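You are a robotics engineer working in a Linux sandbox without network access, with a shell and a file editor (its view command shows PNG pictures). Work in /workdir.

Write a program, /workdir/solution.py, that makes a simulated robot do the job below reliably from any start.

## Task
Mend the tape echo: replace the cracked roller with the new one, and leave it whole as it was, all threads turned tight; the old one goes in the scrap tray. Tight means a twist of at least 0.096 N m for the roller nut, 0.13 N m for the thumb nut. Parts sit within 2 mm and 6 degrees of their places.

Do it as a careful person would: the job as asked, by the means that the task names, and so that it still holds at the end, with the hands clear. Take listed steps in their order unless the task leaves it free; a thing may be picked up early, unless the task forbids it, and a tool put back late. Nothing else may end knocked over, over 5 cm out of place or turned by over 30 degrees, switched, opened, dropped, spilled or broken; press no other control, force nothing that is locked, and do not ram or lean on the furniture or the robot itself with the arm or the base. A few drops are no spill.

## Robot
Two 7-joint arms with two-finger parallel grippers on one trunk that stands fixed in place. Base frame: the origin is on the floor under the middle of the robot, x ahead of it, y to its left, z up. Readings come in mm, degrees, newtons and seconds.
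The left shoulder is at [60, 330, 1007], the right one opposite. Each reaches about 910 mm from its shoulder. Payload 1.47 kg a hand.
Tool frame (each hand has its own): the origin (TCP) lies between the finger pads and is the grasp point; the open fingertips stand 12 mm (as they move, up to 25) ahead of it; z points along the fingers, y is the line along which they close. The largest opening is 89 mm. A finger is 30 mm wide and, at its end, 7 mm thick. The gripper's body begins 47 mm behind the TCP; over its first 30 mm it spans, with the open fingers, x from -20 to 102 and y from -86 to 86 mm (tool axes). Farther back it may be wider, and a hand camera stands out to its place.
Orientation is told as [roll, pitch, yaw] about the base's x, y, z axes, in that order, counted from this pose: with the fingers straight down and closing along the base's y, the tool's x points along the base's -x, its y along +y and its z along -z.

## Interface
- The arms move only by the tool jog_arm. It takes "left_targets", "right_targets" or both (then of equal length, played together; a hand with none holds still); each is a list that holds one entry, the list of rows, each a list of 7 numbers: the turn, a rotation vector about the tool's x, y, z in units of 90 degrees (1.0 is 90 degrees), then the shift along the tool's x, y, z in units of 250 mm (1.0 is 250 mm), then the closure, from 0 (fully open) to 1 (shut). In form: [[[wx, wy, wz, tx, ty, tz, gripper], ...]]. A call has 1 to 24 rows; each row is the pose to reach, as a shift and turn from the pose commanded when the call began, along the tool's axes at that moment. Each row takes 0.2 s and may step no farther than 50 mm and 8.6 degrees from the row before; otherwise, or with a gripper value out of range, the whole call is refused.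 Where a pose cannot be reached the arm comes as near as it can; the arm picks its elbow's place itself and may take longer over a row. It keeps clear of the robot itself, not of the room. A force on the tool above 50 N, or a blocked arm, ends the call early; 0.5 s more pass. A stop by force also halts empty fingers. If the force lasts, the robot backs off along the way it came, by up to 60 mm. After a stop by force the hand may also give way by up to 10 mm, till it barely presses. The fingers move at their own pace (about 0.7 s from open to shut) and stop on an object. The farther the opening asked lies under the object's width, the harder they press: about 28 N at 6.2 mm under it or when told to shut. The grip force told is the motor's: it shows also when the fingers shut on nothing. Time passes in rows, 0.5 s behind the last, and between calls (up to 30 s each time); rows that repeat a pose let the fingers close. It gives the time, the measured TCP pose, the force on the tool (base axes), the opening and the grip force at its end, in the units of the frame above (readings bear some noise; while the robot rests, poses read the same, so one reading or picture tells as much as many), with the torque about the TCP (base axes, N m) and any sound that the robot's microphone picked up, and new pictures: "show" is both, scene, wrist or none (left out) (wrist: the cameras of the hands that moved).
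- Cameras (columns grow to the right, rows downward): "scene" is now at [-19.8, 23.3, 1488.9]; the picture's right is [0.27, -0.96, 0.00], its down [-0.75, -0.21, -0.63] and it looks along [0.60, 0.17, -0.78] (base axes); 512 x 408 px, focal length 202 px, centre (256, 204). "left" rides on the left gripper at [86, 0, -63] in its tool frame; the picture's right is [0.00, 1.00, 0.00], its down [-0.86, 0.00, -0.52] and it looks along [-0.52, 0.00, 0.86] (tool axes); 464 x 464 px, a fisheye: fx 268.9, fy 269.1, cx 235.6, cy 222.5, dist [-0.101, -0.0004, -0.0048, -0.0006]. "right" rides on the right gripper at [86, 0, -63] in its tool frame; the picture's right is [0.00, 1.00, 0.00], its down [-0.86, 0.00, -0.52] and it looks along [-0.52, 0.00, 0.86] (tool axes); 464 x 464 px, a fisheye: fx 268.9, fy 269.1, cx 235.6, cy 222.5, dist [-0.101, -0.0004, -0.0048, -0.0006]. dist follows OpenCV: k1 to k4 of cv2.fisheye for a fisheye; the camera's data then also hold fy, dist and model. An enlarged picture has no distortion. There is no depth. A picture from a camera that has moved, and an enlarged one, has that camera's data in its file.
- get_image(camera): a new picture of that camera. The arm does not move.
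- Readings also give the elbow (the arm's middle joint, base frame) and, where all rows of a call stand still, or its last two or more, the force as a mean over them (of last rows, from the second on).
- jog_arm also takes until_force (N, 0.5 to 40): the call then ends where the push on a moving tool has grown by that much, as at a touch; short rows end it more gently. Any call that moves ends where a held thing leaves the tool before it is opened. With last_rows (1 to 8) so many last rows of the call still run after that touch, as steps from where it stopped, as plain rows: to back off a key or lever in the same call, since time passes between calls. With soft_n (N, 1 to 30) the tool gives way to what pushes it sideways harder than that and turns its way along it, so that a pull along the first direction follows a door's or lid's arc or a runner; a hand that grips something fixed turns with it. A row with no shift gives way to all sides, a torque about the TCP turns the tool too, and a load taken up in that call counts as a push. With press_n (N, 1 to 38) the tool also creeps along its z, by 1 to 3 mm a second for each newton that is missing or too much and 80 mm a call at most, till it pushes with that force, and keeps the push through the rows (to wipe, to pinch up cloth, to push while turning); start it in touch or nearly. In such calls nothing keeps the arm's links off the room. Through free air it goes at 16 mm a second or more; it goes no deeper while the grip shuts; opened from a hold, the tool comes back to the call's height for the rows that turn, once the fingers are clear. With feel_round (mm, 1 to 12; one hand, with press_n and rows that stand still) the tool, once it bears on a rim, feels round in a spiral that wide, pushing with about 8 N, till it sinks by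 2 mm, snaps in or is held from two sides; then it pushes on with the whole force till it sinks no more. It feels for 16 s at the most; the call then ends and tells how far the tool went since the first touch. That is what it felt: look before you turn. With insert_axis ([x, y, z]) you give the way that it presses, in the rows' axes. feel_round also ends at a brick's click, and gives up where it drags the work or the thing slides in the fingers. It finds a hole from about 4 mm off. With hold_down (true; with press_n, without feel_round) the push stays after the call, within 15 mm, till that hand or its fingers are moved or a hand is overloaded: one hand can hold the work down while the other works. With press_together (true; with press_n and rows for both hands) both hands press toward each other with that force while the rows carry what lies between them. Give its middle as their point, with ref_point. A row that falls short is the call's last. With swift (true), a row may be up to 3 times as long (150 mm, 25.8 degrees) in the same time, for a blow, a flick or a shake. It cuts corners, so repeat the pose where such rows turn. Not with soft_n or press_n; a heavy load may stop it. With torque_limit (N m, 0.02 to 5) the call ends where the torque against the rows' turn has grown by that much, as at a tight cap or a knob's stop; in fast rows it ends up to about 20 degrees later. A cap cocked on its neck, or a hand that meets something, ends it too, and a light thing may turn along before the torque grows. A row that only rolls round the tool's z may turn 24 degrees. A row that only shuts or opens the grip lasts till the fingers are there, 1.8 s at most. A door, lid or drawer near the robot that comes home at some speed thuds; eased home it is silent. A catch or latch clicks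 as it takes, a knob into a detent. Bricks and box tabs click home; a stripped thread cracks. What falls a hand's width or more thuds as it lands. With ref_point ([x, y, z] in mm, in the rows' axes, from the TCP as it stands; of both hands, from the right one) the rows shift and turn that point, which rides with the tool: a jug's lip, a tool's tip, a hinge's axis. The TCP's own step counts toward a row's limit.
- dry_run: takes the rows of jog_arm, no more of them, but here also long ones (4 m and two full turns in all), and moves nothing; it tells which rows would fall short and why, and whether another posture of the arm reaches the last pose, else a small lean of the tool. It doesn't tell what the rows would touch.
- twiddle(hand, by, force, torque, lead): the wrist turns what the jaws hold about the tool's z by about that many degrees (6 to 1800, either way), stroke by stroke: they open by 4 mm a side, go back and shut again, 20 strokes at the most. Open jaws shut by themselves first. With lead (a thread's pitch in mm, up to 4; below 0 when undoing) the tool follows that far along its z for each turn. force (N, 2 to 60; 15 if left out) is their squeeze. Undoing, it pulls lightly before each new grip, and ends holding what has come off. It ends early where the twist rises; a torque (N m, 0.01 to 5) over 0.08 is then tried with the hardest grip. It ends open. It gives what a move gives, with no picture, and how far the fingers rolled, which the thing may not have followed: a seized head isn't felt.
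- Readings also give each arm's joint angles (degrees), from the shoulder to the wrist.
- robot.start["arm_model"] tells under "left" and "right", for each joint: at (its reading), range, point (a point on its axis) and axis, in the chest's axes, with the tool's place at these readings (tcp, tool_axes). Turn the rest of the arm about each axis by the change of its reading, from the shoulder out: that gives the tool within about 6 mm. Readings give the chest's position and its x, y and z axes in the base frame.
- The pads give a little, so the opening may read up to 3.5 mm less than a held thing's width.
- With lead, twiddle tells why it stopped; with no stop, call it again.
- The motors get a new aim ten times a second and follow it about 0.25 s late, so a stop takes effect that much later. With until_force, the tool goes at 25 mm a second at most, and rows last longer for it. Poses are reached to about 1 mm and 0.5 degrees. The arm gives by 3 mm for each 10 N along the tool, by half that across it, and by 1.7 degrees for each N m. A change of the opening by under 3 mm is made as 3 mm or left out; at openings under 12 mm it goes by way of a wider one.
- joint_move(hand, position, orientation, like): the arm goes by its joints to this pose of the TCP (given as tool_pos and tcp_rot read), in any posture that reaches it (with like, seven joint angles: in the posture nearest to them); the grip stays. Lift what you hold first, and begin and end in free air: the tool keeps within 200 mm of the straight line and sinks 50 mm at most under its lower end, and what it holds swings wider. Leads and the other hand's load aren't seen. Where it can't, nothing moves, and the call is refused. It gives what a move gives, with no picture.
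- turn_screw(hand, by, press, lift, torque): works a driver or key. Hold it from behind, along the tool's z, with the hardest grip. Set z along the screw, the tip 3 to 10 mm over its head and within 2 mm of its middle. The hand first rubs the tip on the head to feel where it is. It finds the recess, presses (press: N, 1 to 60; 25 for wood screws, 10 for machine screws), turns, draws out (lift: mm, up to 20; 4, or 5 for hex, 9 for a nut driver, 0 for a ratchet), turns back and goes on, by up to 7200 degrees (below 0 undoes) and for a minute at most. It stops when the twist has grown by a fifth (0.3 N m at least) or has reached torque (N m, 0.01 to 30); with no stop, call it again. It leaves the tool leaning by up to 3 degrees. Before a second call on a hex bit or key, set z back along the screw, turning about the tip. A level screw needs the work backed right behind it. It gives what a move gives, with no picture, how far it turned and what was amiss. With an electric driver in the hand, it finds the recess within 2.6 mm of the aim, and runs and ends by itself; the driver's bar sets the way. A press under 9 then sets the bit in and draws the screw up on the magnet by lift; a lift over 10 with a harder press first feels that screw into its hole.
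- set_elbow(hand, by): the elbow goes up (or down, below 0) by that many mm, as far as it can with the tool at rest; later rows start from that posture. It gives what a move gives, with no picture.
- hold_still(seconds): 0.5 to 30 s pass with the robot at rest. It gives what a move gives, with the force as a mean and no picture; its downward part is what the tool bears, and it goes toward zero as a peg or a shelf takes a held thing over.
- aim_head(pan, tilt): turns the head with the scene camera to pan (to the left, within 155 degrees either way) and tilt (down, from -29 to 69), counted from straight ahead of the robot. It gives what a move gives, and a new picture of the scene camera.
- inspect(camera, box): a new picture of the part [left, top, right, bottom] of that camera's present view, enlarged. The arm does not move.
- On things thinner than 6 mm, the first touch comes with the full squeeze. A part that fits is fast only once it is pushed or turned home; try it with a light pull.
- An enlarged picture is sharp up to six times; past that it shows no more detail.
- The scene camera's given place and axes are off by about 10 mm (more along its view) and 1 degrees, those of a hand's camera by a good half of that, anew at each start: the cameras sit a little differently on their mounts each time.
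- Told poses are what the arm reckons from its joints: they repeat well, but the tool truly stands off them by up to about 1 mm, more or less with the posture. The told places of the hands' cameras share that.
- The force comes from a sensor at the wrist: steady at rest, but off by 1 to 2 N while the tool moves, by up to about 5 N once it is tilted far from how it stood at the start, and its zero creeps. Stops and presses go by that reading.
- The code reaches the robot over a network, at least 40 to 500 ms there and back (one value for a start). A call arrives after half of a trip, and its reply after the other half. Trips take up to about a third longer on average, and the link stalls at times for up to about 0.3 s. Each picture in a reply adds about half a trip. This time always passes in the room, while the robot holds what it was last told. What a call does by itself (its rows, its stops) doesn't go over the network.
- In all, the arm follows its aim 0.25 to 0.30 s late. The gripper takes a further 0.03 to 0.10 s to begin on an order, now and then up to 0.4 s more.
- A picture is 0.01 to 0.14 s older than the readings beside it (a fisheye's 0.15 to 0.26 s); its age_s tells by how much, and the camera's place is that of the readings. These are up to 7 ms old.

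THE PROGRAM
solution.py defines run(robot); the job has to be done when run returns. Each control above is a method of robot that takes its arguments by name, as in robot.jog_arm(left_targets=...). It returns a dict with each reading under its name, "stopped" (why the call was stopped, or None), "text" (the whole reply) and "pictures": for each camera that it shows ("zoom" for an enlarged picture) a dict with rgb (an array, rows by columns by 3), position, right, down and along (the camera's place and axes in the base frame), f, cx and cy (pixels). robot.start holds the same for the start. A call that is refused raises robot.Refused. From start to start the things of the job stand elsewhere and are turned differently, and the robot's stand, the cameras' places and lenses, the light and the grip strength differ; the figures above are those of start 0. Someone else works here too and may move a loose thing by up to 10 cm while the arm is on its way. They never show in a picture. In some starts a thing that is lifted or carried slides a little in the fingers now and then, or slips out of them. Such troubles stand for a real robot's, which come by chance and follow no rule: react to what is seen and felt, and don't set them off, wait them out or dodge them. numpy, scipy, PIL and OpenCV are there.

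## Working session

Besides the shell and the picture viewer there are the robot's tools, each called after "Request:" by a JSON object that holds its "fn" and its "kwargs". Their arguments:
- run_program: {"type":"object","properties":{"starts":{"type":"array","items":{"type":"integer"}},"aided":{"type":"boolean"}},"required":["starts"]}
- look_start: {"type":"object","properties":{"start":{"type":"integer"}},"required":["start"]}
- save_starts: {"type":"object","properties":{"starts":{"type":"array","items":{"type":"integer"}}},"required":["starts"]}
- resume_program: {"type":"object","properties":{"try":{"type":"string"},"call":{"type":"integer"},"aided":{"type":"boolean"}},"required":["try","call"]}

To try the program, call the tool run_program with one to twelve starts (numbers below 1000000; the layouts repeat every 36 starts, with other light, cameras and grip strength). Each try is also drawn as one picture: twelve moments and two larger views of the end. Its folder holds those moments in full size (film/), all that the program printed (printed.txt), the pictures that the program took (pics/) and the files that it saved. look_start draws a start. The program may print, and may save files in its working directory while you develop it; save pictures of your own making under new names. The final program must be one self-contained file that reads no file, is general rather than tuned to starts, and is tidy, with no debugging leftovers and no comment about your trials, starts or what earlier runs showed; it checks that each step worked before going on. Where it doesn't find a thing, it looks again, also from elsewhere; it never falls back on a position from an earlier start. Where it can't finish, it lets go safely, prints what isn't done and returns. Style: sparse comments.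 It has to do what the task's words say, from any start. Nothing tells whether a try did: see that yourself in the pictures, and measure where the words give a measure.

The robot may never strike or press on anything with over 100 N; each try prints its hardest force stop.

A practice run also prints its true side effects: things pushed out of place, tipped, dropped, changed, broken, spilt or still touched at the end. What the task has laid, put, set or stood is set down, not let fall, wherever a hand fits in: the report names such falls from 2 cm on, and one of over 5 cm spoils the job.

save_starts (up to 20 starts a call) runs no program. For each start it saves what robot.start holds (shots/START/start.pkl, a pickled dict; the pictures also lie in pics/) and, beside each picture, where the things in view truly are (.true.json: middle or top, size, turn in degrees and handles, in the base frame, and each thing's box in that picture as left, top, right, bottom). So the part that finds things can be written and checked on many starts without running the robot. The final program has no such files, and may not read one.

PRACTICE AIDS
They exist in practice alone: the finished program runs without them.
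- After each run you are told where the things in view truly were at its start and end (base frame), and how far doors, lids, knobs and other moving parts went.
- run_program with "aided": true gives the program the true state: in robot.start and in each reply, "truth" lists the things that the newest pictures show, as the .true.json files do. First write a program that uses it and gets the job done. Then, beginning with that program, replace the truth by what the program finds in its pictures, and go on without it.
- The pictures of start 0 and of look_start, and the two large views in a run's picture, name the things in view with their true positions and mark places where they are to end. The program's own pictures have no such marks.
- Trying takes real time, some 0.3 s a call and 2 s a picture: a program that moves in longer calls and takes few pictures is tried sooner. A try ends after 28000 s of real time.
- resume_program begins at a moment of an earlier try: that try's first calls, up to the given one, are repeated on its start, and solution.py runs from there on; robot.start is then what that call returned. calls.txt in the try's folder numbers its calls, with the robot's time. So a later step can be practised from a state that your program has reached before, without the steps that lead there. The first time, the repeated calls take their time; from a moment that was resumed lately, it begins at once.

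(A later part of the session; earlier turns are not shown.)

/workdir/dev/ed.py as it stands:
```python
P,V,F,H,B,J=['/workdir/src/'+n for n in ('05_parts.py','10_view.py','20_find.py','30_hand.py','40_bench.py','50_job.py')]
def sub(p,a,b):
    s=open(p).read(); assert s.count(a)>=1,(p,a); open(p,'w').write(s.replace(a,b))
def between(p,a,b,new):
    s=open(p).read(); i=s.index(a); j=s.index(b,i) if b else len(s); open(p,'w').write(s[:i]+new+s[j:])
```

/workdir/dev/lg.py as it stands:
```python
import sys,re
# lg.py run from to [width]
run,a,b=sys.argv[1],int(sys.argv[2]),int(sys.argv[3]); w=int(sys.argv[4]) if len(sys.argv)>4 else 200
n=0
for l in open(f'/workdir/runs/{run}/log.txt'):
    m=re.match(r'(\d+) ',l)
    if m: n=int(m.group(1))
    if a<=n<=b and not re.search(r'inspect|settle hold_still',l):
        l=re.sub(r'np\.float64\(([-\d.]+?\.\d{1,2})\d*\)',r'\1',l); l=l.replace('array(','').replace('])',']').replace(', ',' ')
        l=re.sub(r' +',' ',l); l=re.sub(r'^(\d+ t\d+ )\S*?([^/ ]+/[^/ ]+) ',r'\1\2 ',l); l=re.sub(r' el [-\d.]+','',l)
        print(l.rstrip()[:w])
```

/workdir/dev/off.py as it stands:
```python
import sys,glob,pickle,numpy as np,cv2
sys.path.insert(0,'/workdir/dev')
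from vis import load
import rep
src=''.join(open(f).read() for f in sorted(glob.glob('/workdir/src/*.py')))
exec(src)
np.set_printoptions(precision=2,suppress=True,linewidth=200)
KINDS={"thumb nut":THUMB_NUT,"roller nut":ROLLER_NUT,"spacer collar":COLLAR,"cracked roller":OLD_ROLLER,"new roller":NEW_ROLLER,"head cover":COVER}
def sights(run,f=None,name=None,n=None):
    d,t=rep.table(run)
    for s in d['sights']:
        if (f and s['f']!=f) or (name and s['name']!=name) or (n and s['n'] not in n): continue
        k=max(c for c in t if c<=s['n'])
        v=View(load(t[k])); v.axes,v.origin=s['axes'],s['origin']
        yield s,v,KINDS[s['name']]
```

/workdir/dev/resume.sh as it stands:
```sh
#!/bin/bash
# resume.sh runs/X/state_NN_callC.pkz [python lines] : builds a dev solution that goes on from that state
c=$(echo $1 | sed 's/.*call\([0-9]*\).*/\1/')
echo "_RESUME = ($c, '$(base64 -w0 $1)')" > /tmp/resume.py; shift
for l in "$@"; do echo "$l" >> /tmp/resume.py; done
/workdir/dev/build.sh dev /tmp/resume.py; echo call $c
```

Request:
{"fn": "run_program", "kwargs": {"starts": [0,1,2,3,4,5,6,8,10,13], "aided": true}}

```text
start 0: the program ran to its end; ended at 1536 s after 443 calls; force stops 0; side effects: none; picture: runs/015_start0/film.png
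truly, at the start (base frame, mm): new roller middle [567.0, -128.0, 747.0], turned 37.0 degrees; head cover middle [640.0, 80.0, 831.0], turned -90.0 degrees; thumb nut middle [640.0, 155.0, 845.0], turned -90.0 degrees; thumb nut middle [640.0, 5.0, 845.0], turned -90.0 degrees; echo scrap top [655.0, 360.0, 744.0], turned -90.0 degrees; scrap tray middle [655.0, 360.0, 752.0], turned -90.0 degrees; tape echo middle [679.0, 80.0, 793.0], turned -90.0 degrees
truly, at the end (base frame, mm): head cover middle [641.0, 81.0, 831.0], turned -90.0 degrees; roller nut middle [640.0, 55.0, 827.0], turned 1.0 degrees; thumb nut middle [640.0, 155.0, 845.0], turned -23.0 degrees; thumb nut middle [640.0, 5.0, 845.0], turned -7.0 degrees; cracked roller middle [655.0, 361.0, 751.0], turned 120.0 degrees; echo scrap top [655.0, 360.0, 744.0], turned -90.0 degrees; scrap tray middle [655.0, 360.0, 752.0], turned -90.0 degrees; tape echo middle [680.0, 80.0, 793.0], turned -90.0 degrees
#443 t1536 The roller is replaced and the echo is closed.
calls 443 sim 1535.7 real 2159

start 1: the program ran to its end; ended at 1582 s after 471 calls; force stops 0; side effects: none; picture: runs/015_start1/film.png
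truly, at the start (base frame, mm): new roller middle [634.0, -318.0, 747.0], turned -104.0 degrees; head cover middle [640.0, -70.0, 831.0], turned -90.0 degrees; thumb nut middle [640.0, 5.0, 845.0], turned -90.0 degrees; thumb nut middle [640.0, -145.0, 845.0], turned -90.0 degrees; echo scrap top [655.0, 210.0, 744.0], turned -90.0 degrees
truly, at the end (base frame, mm): head cover middle [641.0, -70.0, 831.0], turned -90.0 degrees; thumb nut middle [640.0, 5.0, 845.0], turned 5.0 degrees; thumb nut middle [640.0, -145.0, 845.0], turned -129.0 degrees; cracked roller middle [659.0, 211.0, 751.0], turned 119.0 degrees; echo scrap top [655.0, 210.0, 744.0], turned -90.0 degrees; scrap tray middle [655.0, 210.0, 752.0], turned -90.0 degrees; tape echo middle [680.0, -70.0, 793.0], turned -90.0 degrees
#471 t1582 The roller is replaced and the echo is closed.
calls 471 sim 1582.0 real 2111

start 2: the program ran to its end; ended at 1744 s after 589 calls; force stops 0; side effects: none; picture: runs/015_start2/film.png
truly, at the start (base frame, mm): new roller middle [614.0, -218.0, 747.0], turned -166.0 degrees; head cover middle [640.0, -20.0, 831.0], turned -90.0 degrees; thumb nut middle [640.0, 55.0, 845.0], turned -90.0 degrees; thumb nut middle [640.0, -95.0, 845.0], turned -90.0 degrees; echo scrap top [655.0, 260.0, 744.0], turned -90.0 degrees; tape echo middle [679.0, -20.0, 793.0], turned -90.0 degrees
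truly, at the end (base frame, mm): head cover middle [640.0, -20.0, 831.0], turned -90.0 degrees; thumb nut middle [640.0, 55.0, 845.0], turned -6.0 degrees; thumb nut middle [640.0, -95.0, 845.0], turned -143.0 degrees; cracked roller middle [658.0, 258.0, 751.0], turned 120.0 degrees; echo scrap top [655.0, 260.0, 744.0], turned -90.0 degrees; scrap tray middle [655.0, 260.0, 752.0], turned -90.0 degrees; tape echo middle [680.0, -20.0, 793.0], turned -90.0 degrees
#291 t916 Trouble: the new roller has slipped out of the fingers.
#446 t1280 Trouble: the head cover does not go home.
#472 t1317 Trouble: the head cover does not lie straight in the fingers.
#589 t1744 The roller is replaced and the echo is closed.
calls 589 sim 1744.3 real 2303

start 3: the program ran to its end; ended at 1610 s after 477 calls; force stops 0; side effects: none; picture: runs/015_start3/film.png
truly, at the start (base frame, mm): new roller middle [640.0, -259.0, 747.0], turned -54.0 degrees; head cover middle [640.0, -70.0, 831.0], turned -90.0 degrees; thumb nut middle [640.0, 5.0, 845.0], turned -90.0 degrees; thumb nut middle [640.0, -145.0, 845.0], turned -90.0 degrees; echo scrap top [655.0, 210.0, 744.0], turned -90.0 degrees; scrap tray middle [655.0, 210.0, 752.0], turned -90.0 degrees; tape echo middle [679.0, -70.0, 793.0], turned -90.0 degrees
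truly, at the end (base frame, mm): head cover middle [641.0, -71.0, 831.0], turned -90.0 degrees; thumb nut middle [640.0, 5.0, 845.0], turned 14.0 degrees; thumb nut middle [640.0, -145.0, 845.0], turned -142.0 degrees; cracked roller middle [656.0, 209.0, 751.0], turned 121.0 degrees; echo scrap top [655.0, 210.0, 744.0], turned -90.0 degrees; scrap tray middle [655.0, 210.0, 752.0], turned -90.0 degrees; tape echo middle [680.0, -70.0, 793.0], turned -90.0 degrees
#477 t1610 The roller is replaced and the echo is closed.
calls 477 sim 1609.5 real 2152

start 4: the program ran to its end; ended at 1759 s after 476 calls; force stops 0; side effects: none; picture: runs/015_start4/film.png
truly, at the start (base frame, mm): new roller middle [648.0, -199.0, 747.0], turned -9.0 degrees; head cover middle [640.0, 30.0, 831.0], turned -90.0 degrees; thumb nut middle [640.0, 105.0, 845.0], turned -90.0 degrees; thumb nut middle [640.0, -45.0, 845.0], turned -90.0 degrees; echo scrap top [655.0, 310.0, 744.0], turned -90.0 degrees
truly, at the end (base frame, mm): head cover middle [641.0, 31.0, 831.0], turned -90.0 degrees; thumb nut middle [640.0, 105.0, 845.0], turned 4.0 degrees; thumb nut middle [640.0, -45.0, 845.0], turned -134.0 degrees; cracked roller middle [655.0, 309.0, 751.0], turned 120.0 degrees; echo scrap top [655.0, 310.0, 744.0], turned -90.0 degrees; scrap tray middle [655.0, 310.0, 752.0], turned -90.0 degrees; tape echo middle [680.0, 30.0, 793.0], turned -90.0 degrees
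#476 t1759 The roller is replaced and the echo is closed.
calls 476 sim 1758.8 real 2162

start 5: the program ran to its end; ended at 1196 s after 395 calls; force stops 0; side effects: none; picture: runs/015_start5/film.png
truly, at the start (base frame, mm): new roller middle [628.0, -304.0, 747.0], turned -104.0 degrees; head cover middle [640.0, -20.0, 831.0], turned -90.0 degrees; thumb nut middle [640.0, 55.0, 845.0], turned -90.0 degrees; thumb nut middle [640.0, -95.0, 845.0], turned -90.0 degrees; echo scrap top [655.0, 260.0, 744.0], turned -90.0 degrees; scrap tray middle [655.0, 260.0, 752.0], turned -90.0 degrees; tape echo middle [679.0, -20.0, 793.0], turned -90.0 degrees
truly, at the end (base frame, mm): new roller middle [640.0, -45.0, 807.0], turned 107.0 degrees; spacer collar middle [640.0, -45.0, 818.0], turned -90.0 degrees; head cover middle [570.0, -469.0, 747.0], turned -90.0 degrees; roller nut middle [675.0, -234.0, 745.0], turned 2.0 degrees; thumb nut middle [545.0, 185.0, 746.0], turned 90.0 degrees; thumb nut middle [551.0, -239.0, 746.0], turned 16.0 degrees; cracked roller middle [655.0, 261.0, 751.0], turned 120.0 degrees; echo scrap top [655.0, 260.0, 744.0], turned -90.0 degrees; tape echo middle [679.0, -20.0, 793.0], turned -90.0 degrees; scrap tray middle [655.0, 260.0, 752.0], turned -90.0 degrees; leaflet middle [930.0, 38.0, 873.0], turned -88.0 degrees
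#186 t838 Trouble: the roller nut is not where it was laid.
#340 t1083 Trouble: the roller nut has been found in another place.
#351 t1105 Trouble: the roller nut has been found in another place.
#362 t1128 Trouble: the roller nut has been found in another place.
#373 t1150 Trouble: the roller nut has been found in another place.
#384 t1173 Trouble: the roller nut has been found in another place.
#395 t1195 Trouble: the roller nut has been found in another place.
aborted
calls 395 sim 1194.8 real 1473

start 6: the program ran to its end; ended at 1601 s after 514 calls; force stops 0; side effects: none; picture: runs/015_start6/film.png
truly, at the start (base frame, mm): new roller middle [800.0, -291.0, 747.0], turned -176.0 degrees; head cover middle [640.0, -20.0, 831.0], turned -90.0 degrees; thumb nut middle [640.0, 55.0, 845.0], turned -90.0 degrees; thumb nut middle [640.0, -95.0, 845.0], turned -90.0 degrees; echo scrap top [655.0, 260.0, 744.0], turned -90.0 degrees; tape echo middle [679.0, -20.0, 793.0], turned -90.0 degrees
truly, at the end (base frame, mm): head cover middle [640.0, -20.0, 831.0], turned -90.0 degrees; thumb nut middle [639.0, 55.0, 845.0], turned 56.0 degrees; thumb nut middle [640.0, -95.0, 845.0], turned -112.0 degrees; cracked roller middle [657.0, 259.0, 751.0], turned 118.0 degrees; echo scrap top [655.0, 260.0, 744.0], turned -90.0 degrees; scrap tray middle [655.0, 260.0, 752.0], turned -90.0 degrees; tape echo middle [679.0, -20.0, 793.0], turned -90.0 degrees
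#250 t856 Trouble: the cracked roller is no longer where it was.
#514 t1601 The roller is replaced and the echo is closed.
calls 514 sim 1600.8 real 2066

start 8: the program ran to its end; ended at 1539 s after 442 calls; force stops 0; side effects: none; picture: runs/015_start8/film.png
truly, at the start (base frame, mm): new roller middle [571.0, -97.0, 747.0], turned -32.0 degrees; head cover middle [690.0, 80.0, 831.0], turned -90.0 degrees; thumb nut middle [690.0, 155.0, 845.0], turned -90.0 degrees; thumb nut middle [690.0, 5.0, 845.0], turned -90.0 degrees; echo scrap top [705.0, 360.0, 744.0], turned -90.0 degrees
truly, at the end (base frame, mm): new roller middle [690.0, 55.0, 807.0], turned 108.0 degrees; spacer collar middle [690.0, 55.0, 818.0], turned -90.0 degrees; head cover middle [691.0, 79.0, 831.0], turned -90.0 degrees; thumb nut middle [690.0, 155.0, 845.0], turned -73.0 degrees; thumb nut middle [690.0, 5.0, 845.0], turned 15.0 degrees; cracked roller middle [704.0, 361.0, 751.0], turned 120.0 degrees; echo scrap top [705.0, 360.0, 744.0], turned -90.0 degrees; scrap tray middle [705.0, 360.0, 752.0], turned -90.0 degrees; tape echo middle [729.0, 80.0, 793.0], turned -90.0 degrees
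#104 t324 Trouble: the left thumb nut has slipped out of the fingers.
#442 t1539 The roller is replaced and the echo is closed.
calls 442 sim 1538.6 real 2055

start 10: the program ran to its end; ended at 1737 s after 524 calls; force stops 0; side effects: none; picture: runs/015_start10/film.png
truly, at the start (base frame, mm): new roller middle [650.0, -259.0, 747.0], turned -112.0 degrees; head cover middle [690.0, -70.0, 831.0], turned -90.0 degrees; thumb nut middle [690.0, 5.0, 845.0], turned -90.0 degrees; thumb nut middle [690.0, -145.0, 845.0], turned -90.0 degrees; echo scrap top [705.0, 210.0, 744.0], turned -90.0 degrees
truly, at the end (base frame, mm): new roller middle [690.0, -95.0, 807.0], turned -23.0 degrees; head cover middle [690.0, -70.0, 831.0], turned -90.0 degrees; thumb nut middle [690.0, 5.0, 845.0], turned -44.0 degrees; thumb nut middle [690.0, -145.0, 845.0], turned -135.0 degrees; cracked roller middle [705.0, 213.0, 751.0], turned 116.0 degrees; echo scrap top [705.0, 210.0, 744.0], turned -90.0 degrees; scrap tray middle [705.0, 210.0, 752.0], turned -90.0 degrees; tape echo middle [730.0, -70.0, 793.0], turned -90.0 degrees
#72 t108 Trouble: a thumb nut is not to be seen from all sides.
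#288 t1020 Trouble: the cracked roller is no longer where it was.
#524 t1736 The roller is replaced and the echo is closed.
calls 524 sim 1736.4 real 2225

start 13: the program ran to its end; ended at 1726 s after 499 calls; force stops 0; side effects: none; picture: runs/015_start13/film.png
truly, at the start (base frame, mm): new roller middle [641.0, -235.0, 747.0], turned 68.0 degrees; head cover middle [690.0, 30.0, 831.0], turned -90.0 degrees; thumb nut middle [690.0, 105.0, 845.0], turned -90.0 degrees; thumb nut middle [690.0, -45.0, 845.0], turned -90.0 degrees; echo scrap top [705.0, 310.0, 744.0], turned -90.0 degrees
truly, at the end (base frame, mm): new roller middle [690.0, 5.0, 807.0], turned -102.0 degrees; spacer collar middle [690.0, 5.0, 818.0], turned -90.0 degrees; head cover middle [689.0, 30.0, 831.0], turned -90.0 degrees; thumb nut middle [690.0, 105.0, 845.0], turned -45.0 degrees; thumb nut middle [690.0, -45.0, 845.0], turned -147.0 degrees; cracked roller middle [708.0, 309.0, 751.0], turned 120.0 degrees; echo scrap top [705.0, 310.0, 744.0], turned -90.0 degrees; scrap tray middle [705.0, 310.0, 752.0], turned -90.0 degrees; tape echo middle [730.0, 30.0, 793.0], turned -90.0 degrees
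#379 t1271 Trouble: the fingers have met something at the head cover.
#389 t1282 Trouble: the head cover has been found in another place.
#499 t1725 The roller is replaced and the echo is closed.
calls 499 sim 1725.4 real 2202
```

```bash
cd /workdir
python3 dev/lg.py 015_start0 300 443 230 | grep -A4 "start_thread\|tighten\|insert/go" | grep -v "^--\|release\|rise/go\|strokes" | head -80
```

```text
319 t988 insert/go l p [639.4 55.1 861.3] [-0.1 -0.1 -69.7] F [-0.1 0.2 -0.1] Mz 0.0 op 20.0 27.8 j7 130.0
321 t992 insert/go l {'until_force': 4} p [639.3 55.3 856.7] [-0.1 -0.1 -69.7] F [-0.1 0.3 -0.2] Mz 0.0 op 20.0 28.0 j7 129.9
 > stopped in row 6 (left hand): touch
322 t996 start_thread/go l {'press_n': 4} p [639.3 54.6 856.6] [-0.2 -0.2 156.4] F [-1.6 1.1 2.8] Mz 0.03 op 20.0 28.3 j7 6.0
323 t999 start_thread/go l {'press_n': 4} p [638.9 54.6 856.3] [-0.3 0.3 29.8] F [-2.9 0.1 2.9] Mz 0.03 op 20.0 28.1 j7 -111.7
324 t1000 start_thread/go l p [638.8 54.5 856.3] [-0.1 -0.2 29.6] F [-2.5 -0.9 1.9] Mz 0.0 op 20.0 27.8 j7 -111.5
325 t1002 start_thread/go l {'until_force': 4} p [638.8 54.5 856.3] [-0.1 -0.1 29.7] F [-0.9 -0.3 -0.2] Mz 0.0 op 20.0 27.9 j7 -111.6
 > stopped in row 5 (left hand): touch
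326 t1002 start_thread/go l p [638.8 54.5 856.3] [-0.1 0.0 29.6] F [-1.8 -1.7 -0.1] Mz 0.01 op 20.0 27.8 j7 -111.7
329 t1009 hover/go l p [640.4 56.1 889.3] [-0.4 0.1 -179.8] F [-0.1 0.3 -0.2] Mz 0.0 op 29.9 0.1 j7 28.0
 sight roller nut [639.49 55.26 826.79] -> ([-0.02 -0.27 0. ] 0.14) scores [0.92 -1.0 -1.0] swell 0.04 share 0.93 | true ([640.0 55.0 832.0] 0 102.0)
335 t1075 tighten/twiddle l {'by': 1800 'force': 20 'lead': 1.0 'torque': 0.15} p [639.0 54.6 853.2] [-0.1 0.7 -20.6] F [-0.2 0.2 -0.1] Mz 0.0 op 31.3 0.1 j7 -159.9
 > fingers rolled: 1100.0
336 t1140 tighten/twiddle l {'by': 1800 'force': 20 'lead': 1.0 'torque': 0.15} p [639.0 55.1 853.1] [0.2 -0.3 135.1] F [-0.3 0.1 0.3] Mz 0.0 op 30.7 0.0 j7 -15.8
 > fingers rolled: 796.0
 > stopped: the twist at the wrist rose to the torque asked for
337 t1141 tighten/go l p [638.8 55.2 887.7] [0.2 -0.1 135.1] F [0.0 -0.1 -0.3] Mz 0.0 op 30.7 0.1 j7 -16.0
 find_rise roller nut [639.49 55.26 821.34] -> -0.28 scores [0.21] swell 0.04 share 0.89 | true ([640.0 55.0 827.0] 0 1.0)
 == put_on ['roller nut'] None
340 t1143 approach/fingers l p [638.9 55.3 887.9] [0.1 0.0 135.1] F [-0.1 0.1 -0.1] Mz 0.0 op 64.7 0.1 j7 -16.0
341 t1148 over/go l p [586.3 580.5 890.0] [0.0 0.3 90.0] F [-0.3 0.1 0.4] Mz 0.01 op 64.7 0.1 j7 -114.3
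357 t1166 insert/go l p [639.8 79.9 875.3] [-0.1 0.2 90.1] F [-0.1 0.2 -1.0] Mz 0.0 op 56.0 27.9 j7 -60.3
359 t1172 insert/go l {'until_force': 4} p [639.8 79.9 847.8] [-0.1 -0.2 90.2] F [-0.6 0.6 0.3] Mz 0.0 op 56.0 27.6 j7 -59.6
 > stopped in row 19 (left hand): touch
 find_rise head cover [638.91 79.62 823.34] -> 0.29 scores [0.29] swell -0.00 share 0.85 | true ([641.0 81.0 831.0] 0 -90.0)
384 t1203 insert/go l p [639.7 5.2 877.2] [0.1 0.0 -70.0] F [-0.1 0.3 0.2] Mz 0.01 op 23.5 27.8 j7 129.2
386 t1206 insert/go l {'until_force': 4} p [639.4 5.8 870.9] [0.0 0.0 -70.0] F [0.1 0.7 0.6] Mz 0.02 op 22.9 27.7 j7 129.1
 > stopped in row 6 (left hand): touch
387 t1210 start_thread/go l {'press_n': 4} p [639.6 5.0 870.6] [0.2 0.2 156.1] F [-1.5 0.6 4.1] Mz 0.02 op 22.9 27.7 j7 4.4
388 t1214 start_thread/go l {'press_n': 4} p [639.1 4.6 870.4] [0.1 0.1 30.1] F [-2.0 -0.1 3.6] Mz 0.03 op 22.9 27.6 j7 -112.7
389 t1215 start_thread/go l p [639.1 4.6 870.4] [0.1 0.2 30.1] F [-1.3 -2.1 2.3] Mz -0.01 op 22.9 28.0 j7 -112.7
390 t1216 start_thread/go l {'until_force': 4} p [639.2 4.6 870.4] [0.2 0.3 30.1] F [-2.7 -0.4 1.4] Mz 0.01 op 22.9 28.3 j7 -112.7
 > stopped in row 5 (left hand): touch
391 t1217 start_thread/go l p [638.8 4.7 870.4] [0.0 0.0 30.1] F [-1.2 -2.2 0.9] Mz 0.03 op 22.9 28.2 j7 -112.6
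394 t1224 hover/go l p [640.5 6.6 905.4] [-0.1 -0.2 -179.8] F [-0.2 1.0 -0.5] Mz 0.01 op 33.1 0.1 j7 28.1
 sight thumb nut [639.76 5.02 843.64] -> ([0.1 0.03 0. ] 0.14) scores [0.91 0.13 -1.0] swell 0.03 share 0.99 | true ([640.0 5.0 850.0] 0 103.0)
400 t1290 tighten/twiddle l {'by': 1800 'force': 20 'lead': 1.0 'torque': 0.2} p [639.4 5.1 869.9] [-0.9 -0.3 -20.2] F [-0.2 0.3 0.1] Mz 0.02 op 35.1 0.1 j7 -158.2
 > fingers rolled: 1100.0
401 t1355 tighten/twiddle l {'by': 1800 'force': 20 'lead': 1.0 'torque': 0.2} p [639.2 5.3 870.1] [0.3 1.0 123.0] F [-0.3 0.5 0.2] Mz 0.01 op 34.8 0.2 j7 -24.1
 > fingers rolled: 797.0
 > stopped: the twist at the wrist rose to the torque asked for
402 t1356 tighten/go l p [638.9 5.2 904.7] [0.0 -0.1 123.1] F [-0.2 0.2 -0.1] Mz 0.0 op 34.8 0.0 j7 -23.9
 find_rise thumb nut [639.76 5.02 838.34] -> -0.2 scores [0.16] swell 0.02 share 0.77 | true ([640.0 5.0 845.0] 0 -7.0)
 == put_on ['right thumb nut'] None
405 t1358 approach/fingers l p [638.9 5.0 905.1] [-0.1 -0.1 123.1] F [-0.1 0.1 0.2] Mz 0.01 op 31.6 0.1 j7 -23.9
406 t1363 over/go l p [543.6 285.4 892.0] [0.2 -0.3 -99.6] F [-0.2 0.5 0.3] Mz 0.01 op 31.6 0.0 j7 83.5
422 t1378 insert/go l p [639.1 156.8 875.1] [-0.1 -0.1 -69.9] F [-0.1 0.4 0.0] Mz 0.01 op 22.9 28.3 j7 122.1
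424 t1381 insert/go l {'until_force': 4} p [639.0 155.7 868.3] [-0.1 -0.2 -69.9] F [3.1 -0.6 -2.9] Mz 0.0 op 22.9 28.8 j7 122.1
 > stopped in row 6 (left hand): touch
425 t1385 start_thread/go l {'press_n': 4} p [639.8 154.9 868.1] [0.4 -0.1 156.2] F [-3.7 0.8 3.1] Mz 0.03 op 22.9 26.9 j7 -3.2
426 t1389 start_thread/go l {'press_n': 4} p [638.5 154.2 867.7] [0.2 -0.4 29.7] F [-4.4 0.9 4.5] Mz 0.03 op 22.9 27.9 j7 -120.2
427 t1390 start_thread/go l p [638.7 154.4 867.7] [0.0 0.2 29.5] F [-2.7 0.2 1.3] Mz -0.01 op 22.9 28.4 j7 -120.9
428 t1391 start_thread/go l {'until_force': 4} p [638.8 154.4 867.8] [0.1 0.3 29.6] F [-1.5 -0.2 -1.0] Mz 0.02 op 22.9 28.2 j7 -120.8
 > stopped in row 4 (left hand): touch
429 t1392 start_thread/go l p [638.7 154.3 867.7] [0.1 0.1 30.1] F [-3.8 0.7 1.6] Mz -0.01 op 22.9 28.0 j7 -120.2
432 t1398 hover/go l p [641.0 154.7 905.2] [0.0 0.0 -179.8] F [-0.6 0.0 -0.2] Mz 0.0 op 33.1 0.0 j7 19.5
 sight thumb nut [639.84 155.17 842.78] -> ([-1.01 -0.34 0. ] 0.14) scores [0.87 0.14 -1.0] swell 0.06 share 0.98 | true ([640.0 155.0 850.0] 0 102.0)
438 t1465 tighten/twiddle l {'by': 1800 'force': 20 'lead': 1.0 'torque': 0.2} p [637.8 154.5 869.1] [0.5 0.1 -20.3] F [-0.1 0.2 -0.2] Mz 0.02 op 35.1 0.0 j7 -167.8
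 > fingers rolled: 1100.0
439 t1531 tighten/twiddle l {'by': 1800 'force': 20 'lead': 1.0 'torque': 0.2} p [638.8 155.6 868.5] [-0.5 -1.1 107.7] F [-0.3 0.4 0.0] Mz 0.02 op 34.8 0.0 j7 -48.9
 > fingers rolled: 823.0
 > stopped: the twist at the wrist rose to the torque asked for
440 t1532 tighten/go l p [638.7 156.3 903.3] [-0.4 0.1 107.7] F [0.0 0.1 0.3] Mz 0.01 op 34.8 0.1 j7 -50.3
 find_rise thumb nut [639.84 155.17 838.34] -> -0.23 scores [0.19] swell 0.02 share 0.97 | true ([640.0 155.0 845.0] 0 -23.0)
 == put_on ['left thumb nut'] None
443 t1536 rest/go l p [519.7 330.3 1006.6] [-0.2 0.0 39.8] F [-0.1 0.1 0.2] Mz 0.02 op 34.8 0.2 j7 -141.2
!! The roller is replaced and the echo is closed.
```

View /workdir/runs/015_start0/film.png

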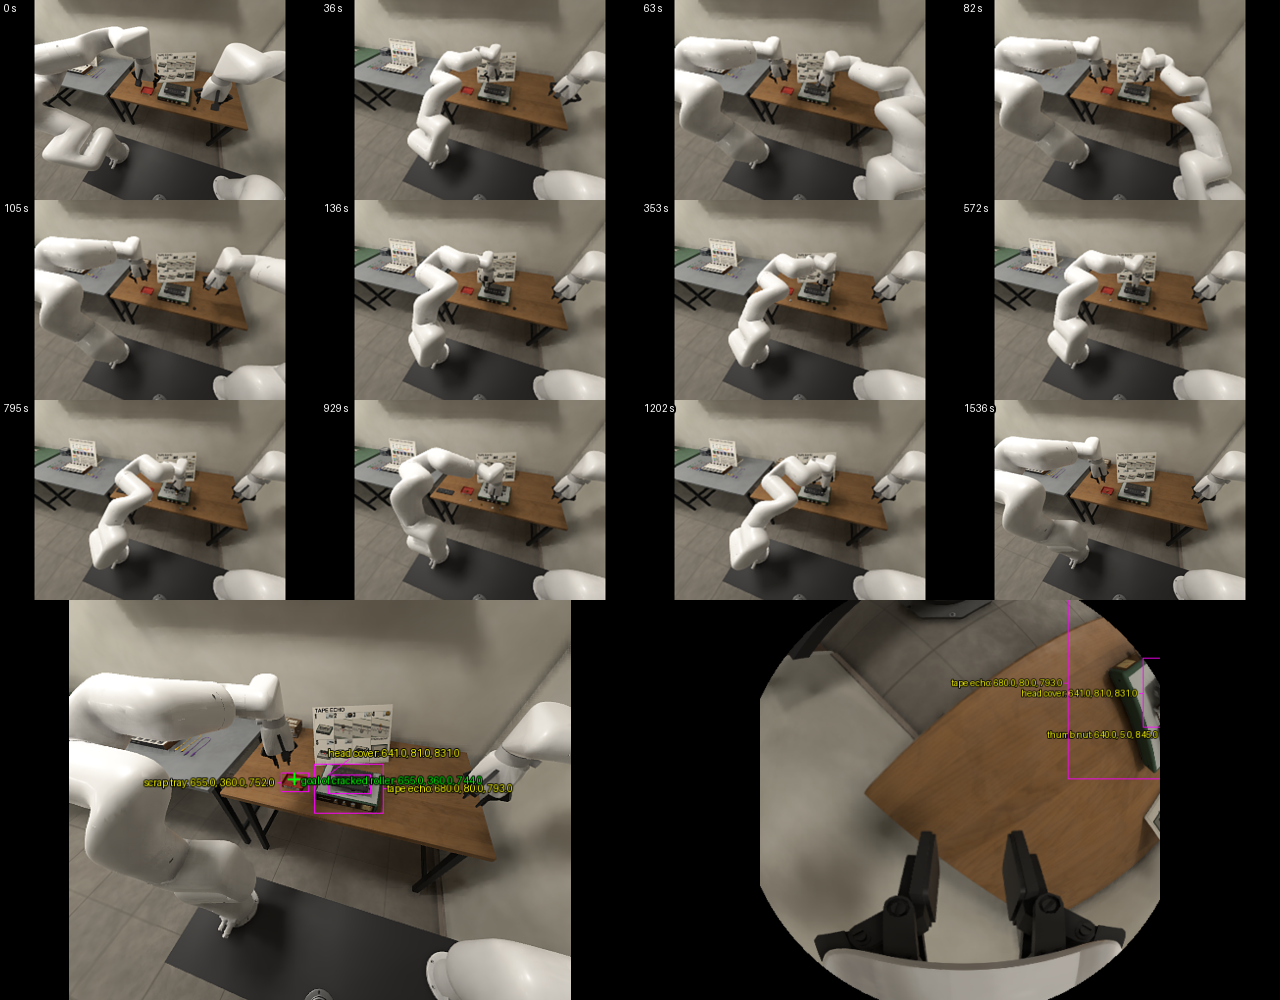

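```bash
cd /workdir; grep -c heard runs/015_*/log.txt | tr '\n' ' '; grep -h heard runs/015_*/log.txt | sort | uniq -c; echo S5; python3 dev/lg.py 015_start5 176 196 | grep -v "rise/go\|release/"; python3 dev/lg.py 015_start5 333 345 | grep "sight"; echo S6; python3 dev/lg.py 015_start6 244 256 | grep "sight"; echo S10; python3 dev/lg.py 015_start10 44 104 | grep "sight\|==\|!!"; python3 dev/lg.py 015_start10 282 296 | grep "sight"
```

```text
runs/015_start0/log.txt:0 runs/015_start1/log.txt:0 runs/015_start10/log.txt:0 runs/015_start13/log.txt:0 runs/015_start2/log.txt:0 runs/015_start3/log.txt:0 runs/015_start4/log.txt:0 runs/015_start5/log.txt:0 runs/015_start6/log.txt:0 runs/015_start8/log.txt:1       1       > heard: thud
S5
176 t817 lift_off/go r {'until_force': 15} p [640.2 -45.7 865.5] [0.1 0.1 20.1] F [0.6 0.5 -1.2] Mz -0.02 op 19.9 27.1 j7 -159.3
 == free_spot ['' 'roller nut' ''] ([ 675.26 -234.92 739.74] 250.05)
178 t823 over/go r p [657.7 -139.6 892.9] [0.0 0.2 -115.1] F [0.4 0.0 -0.8] Mz -0.02 op 19.9 28.2 j7 -42.4
179 t827 over/go r p [675.6 -234.6 891.8] [0.0 -0.3 110.1] F [0.4 0.1 -0.8] Mz -0.01 op 19.9 28.0 j7 74.5
 == check [] False ([ 0. 0. 27.2] [ 0.96 0.88 -0. ])
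180 t830 set_down/go r p [675.8 -234.8 796.9] [0.6 -1.4 110.2] F [0.3 -0.1 -0.7] Mz -0.01 op 19.9 28.0 j7 72.6
181 t832 set_down/go r {'until_force': 5} p [675.7 -234.6 772.9] [0.6 -1.4 110.2] F [0.4 0.0 -0.8] Mz -0.01 op 19.9 28.3 j7 72.3
182 t833 set_down/go r {'until_force': 3} p [675.7 -234.7 772.4] [0.5 -1.4 110.2] F [0.6 0.1 0.2] Mz -0.01 op 19.9 27.7 j7 72.3
 > stopped in row 4 (right hand): touch
 sight roller nut [ 675.25 -234.16 739.74] -> None scores [0.99 0.43 0.25] swell -0.20 share 0.29 | true ([675.0 -234.0 745.0] 0 2.0)
!! Trouble: the roller nut is not where it was laid.
188 t842 search/fingers r p [674.5 -235.1 892.5] [0.0 -0.1 110.2] F [0.6 0.0 -0.7] Mz -0.02 op 88.8 0.0 j7 74.4
189 t846 over/go r p [677.1 -234.3 930.6] [0.1 0.4 -139.9] F [0.8 0.1 -0.6] Mz -0.02 op 88.8 0.1 j7 -29.0
190 t849 over/go r p [679.4 -234.2 966.8] [0.1 0.0 -30.0] F [0.2 -0.1 -0.7] Mz -0.01 op 88.8 0.1 j7 -133.4
 sight roller nut [ 675.84 -234.75 739.74] -> ([-0.1 -0.24 0. ] -0.05) scores [0.94 -1.0 -1.0] swell 0.01 share 0.96 | true ([675.0 -234.0 745.0] 0 2.0)
 == search ['roller nut'] None
 == take_off ['roller nut'] None
194 t853 approach/fingers r p [679.4 -233.8 967.1] [0.1 0.0 -30.1] F [0.7 0.0 -0.6] Mz -0.02 op 25.6 0.2 j7 -133.2
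195 t858 over/go r p [640.8 -44.9 893.0] [-0.1 0.1 179.7] F [0.8 0.3 -0.3] Mz -0.01 op 25.6 0.1 j7 27.4
 sight roller nut [ 675.75 -234.99 739.74] -> None scores [0.99 0.45 0.07] swell -0.02 share 0.26 | true ([675.0 -234.0 745.0] 0 2.0)
 sight roller nut [ 676.34 -234.99 739.74] -> ([-0.25 -0.24 0. ] -0.05) scores [0.92 -1.0 -1.0] swell 0.01 share 0.97 | true ([675.0 -234.0 745.0] 0 2.0)
 sight roller nut [ 676.09 -235.24 739.74] -> None scores [0.99 0.45 0.07] swell 0.29 share 0.29 | true ([675.0 -234.0 745.0] 0 2.0)
S6
 sight cracked roller [519.58 -44.2 739.69] -> ([ 1.53 -0.66 0. ] 0.16) scores [0.66 0.25 0.22] swell 0.07 share 0.74 | true ([521.0 -44.0 747.0] 0 90.0)
 sight cracked roller [521.11 -44.87 739.69] -> None scores [0.06 0.05 0.05] swell -0.07 share 0.33 | true None
S10
 sight thumb nut [696.36 13.04 838.59] -> ([-0.01 0.99 0. ] 0.0) scores [0.36 0.19 0.18] swell 0.48 share 0.90 | true ([690.0 5.0 845.0] 0 -90.0)
 sight thumb nut [696.36 13.04 838.59] -> ([6.47 4.43 0. ] 0.0) scores [0.48 0.29 0.25] swell 0.44 share 0.94 | true ([690.0 5.0 845.0] 0 -90.0)
 sight thumb nut [696.36 13.04 838.59] -> ([-7.25 4.84 0. ] 0.0) scores [0.42 0.23 0.19] swell 0.38 share 0.96 | true ([690.0 5.0 845.0] 0 -90.0)
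 sight thumb nut [696.36 13.04 838.59] -> ([-1.46 -5.39 0. ] -0.0) scores [0.41 0.18 0.18] swell 0.34 share 0.86 | true ([690.0 5.0 845.0] 0 -90.0)
 sight thumb nut [696.36 13.04 838.59] -> None scores [0.19 0.18 0.16] swell 0.18 share 0.23 | true ([690.0 5.0 845.0] 0 -90.0)
 sight thumb nut [696.36 13.04 838.59] -> None scores [0.22 0.2 0.2] swell 0.13 share 0.29 | true ([690.0 5.0 845.0] 0 -90.0)
 sight thumb nut [696.36 13.04 838.59] -> ([ -6.29 -14.77 0. ] -0.0) scores [0.56 0.2 0.18] swell 0.41 share 0.99 | true ([690.0 5.0 845.0] 0 -90.0)
 sight thumb nut [696.36 13.04 838.59] -> None scores [0.28 0.26 0.24] swell 0.24 share 0.29 | true ([690.0 5.0 845.0] 0 -90.0)
!! Trouble: a thumb nut is not to be seen from all sides.
 sight thumb nut [689.68 6.57 839.59] -> ([6.89 6.77 0. ] -0.0) scores [0.47 0.21 0.21] swell 0.33 share 0.95 | true ([690.0 5.0 845.0] 0 -90.0)
 sight thumb nut [696.57 13.35 838.39] -> ([0.33 0.81 0. ] 0.0) scores [0.36 0.21 0.18] swell 0.49 share 0.87 | true ([690.0 5.0 845.0] 0 -90.0)
 sight thumb nut [696.57 13.35 838.39] -> ([6.55 4.23 0. ] 0.0) scores [0.46 0.31 0.25] swell 0.44 share 0.93 | true ([690.0 5.0 845.0] 0 -90.0)
 sight thumb nut [696.57 13.35 838.39] -> ([-7.38 4.79 0. ] -0.0) scores [0.4 0.23 0.21] swell 0.38 share 0.94 | true ([690.0 5.0 845.0] 0 -90.0)
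 sight thumb nut [696.57 13.35 838.39] -> ([-1.87 -5.73 0. ] 0.0) scores [0.38 0.19 0.18] swell 0.35 share 0.84 | true ([690.0 5.0 845.0] 0 -90.0)
 sight thumb nut [696.57 13.35 838.39] -> None scores [0.2 0.18 0.17] swell -0.00 share 0.25 | true ([690.0 5.0 845.0] 0 -90.0)
 sight thumb nut [696.57 13.35 838.39] -> None scores [0.22 0.21 0.15] swell 0.12 share 0.25 | true ([690.0 5.0 845.0] 0 -90.0)
 sight thumb nut [696.57 13.35 838.39] -> ([ -7.19 -15.09 0. ] 0.0) scores [0.55 0.22 0.21] swell 0.13 share 0.34 | true ([690.0 5.0 845.0] 0 -90.0)
 sight cracked roller [578.82 21.44 739.99] -> ([0.42 1.34 0. ] 0.39) scores [0.59 0.26 0.26] swell -0.05 share 0.83 | true ([579.0 20.0 747.0] 0 80.0)
 sight cracked roller [579.24 22.78 739.99] -> None scores [0.07 0.05 0.05] swell 0.02 share 0.29 | true None
 sight cracked roller [581.88 79.56 739.99] -> ([0.26 0.39 0. ] 0.39) scores [0.81 0.39 -1.0] swell 0.04 share 0.90 | true ([585.0 77.0 747.0] 0 86.0)
```

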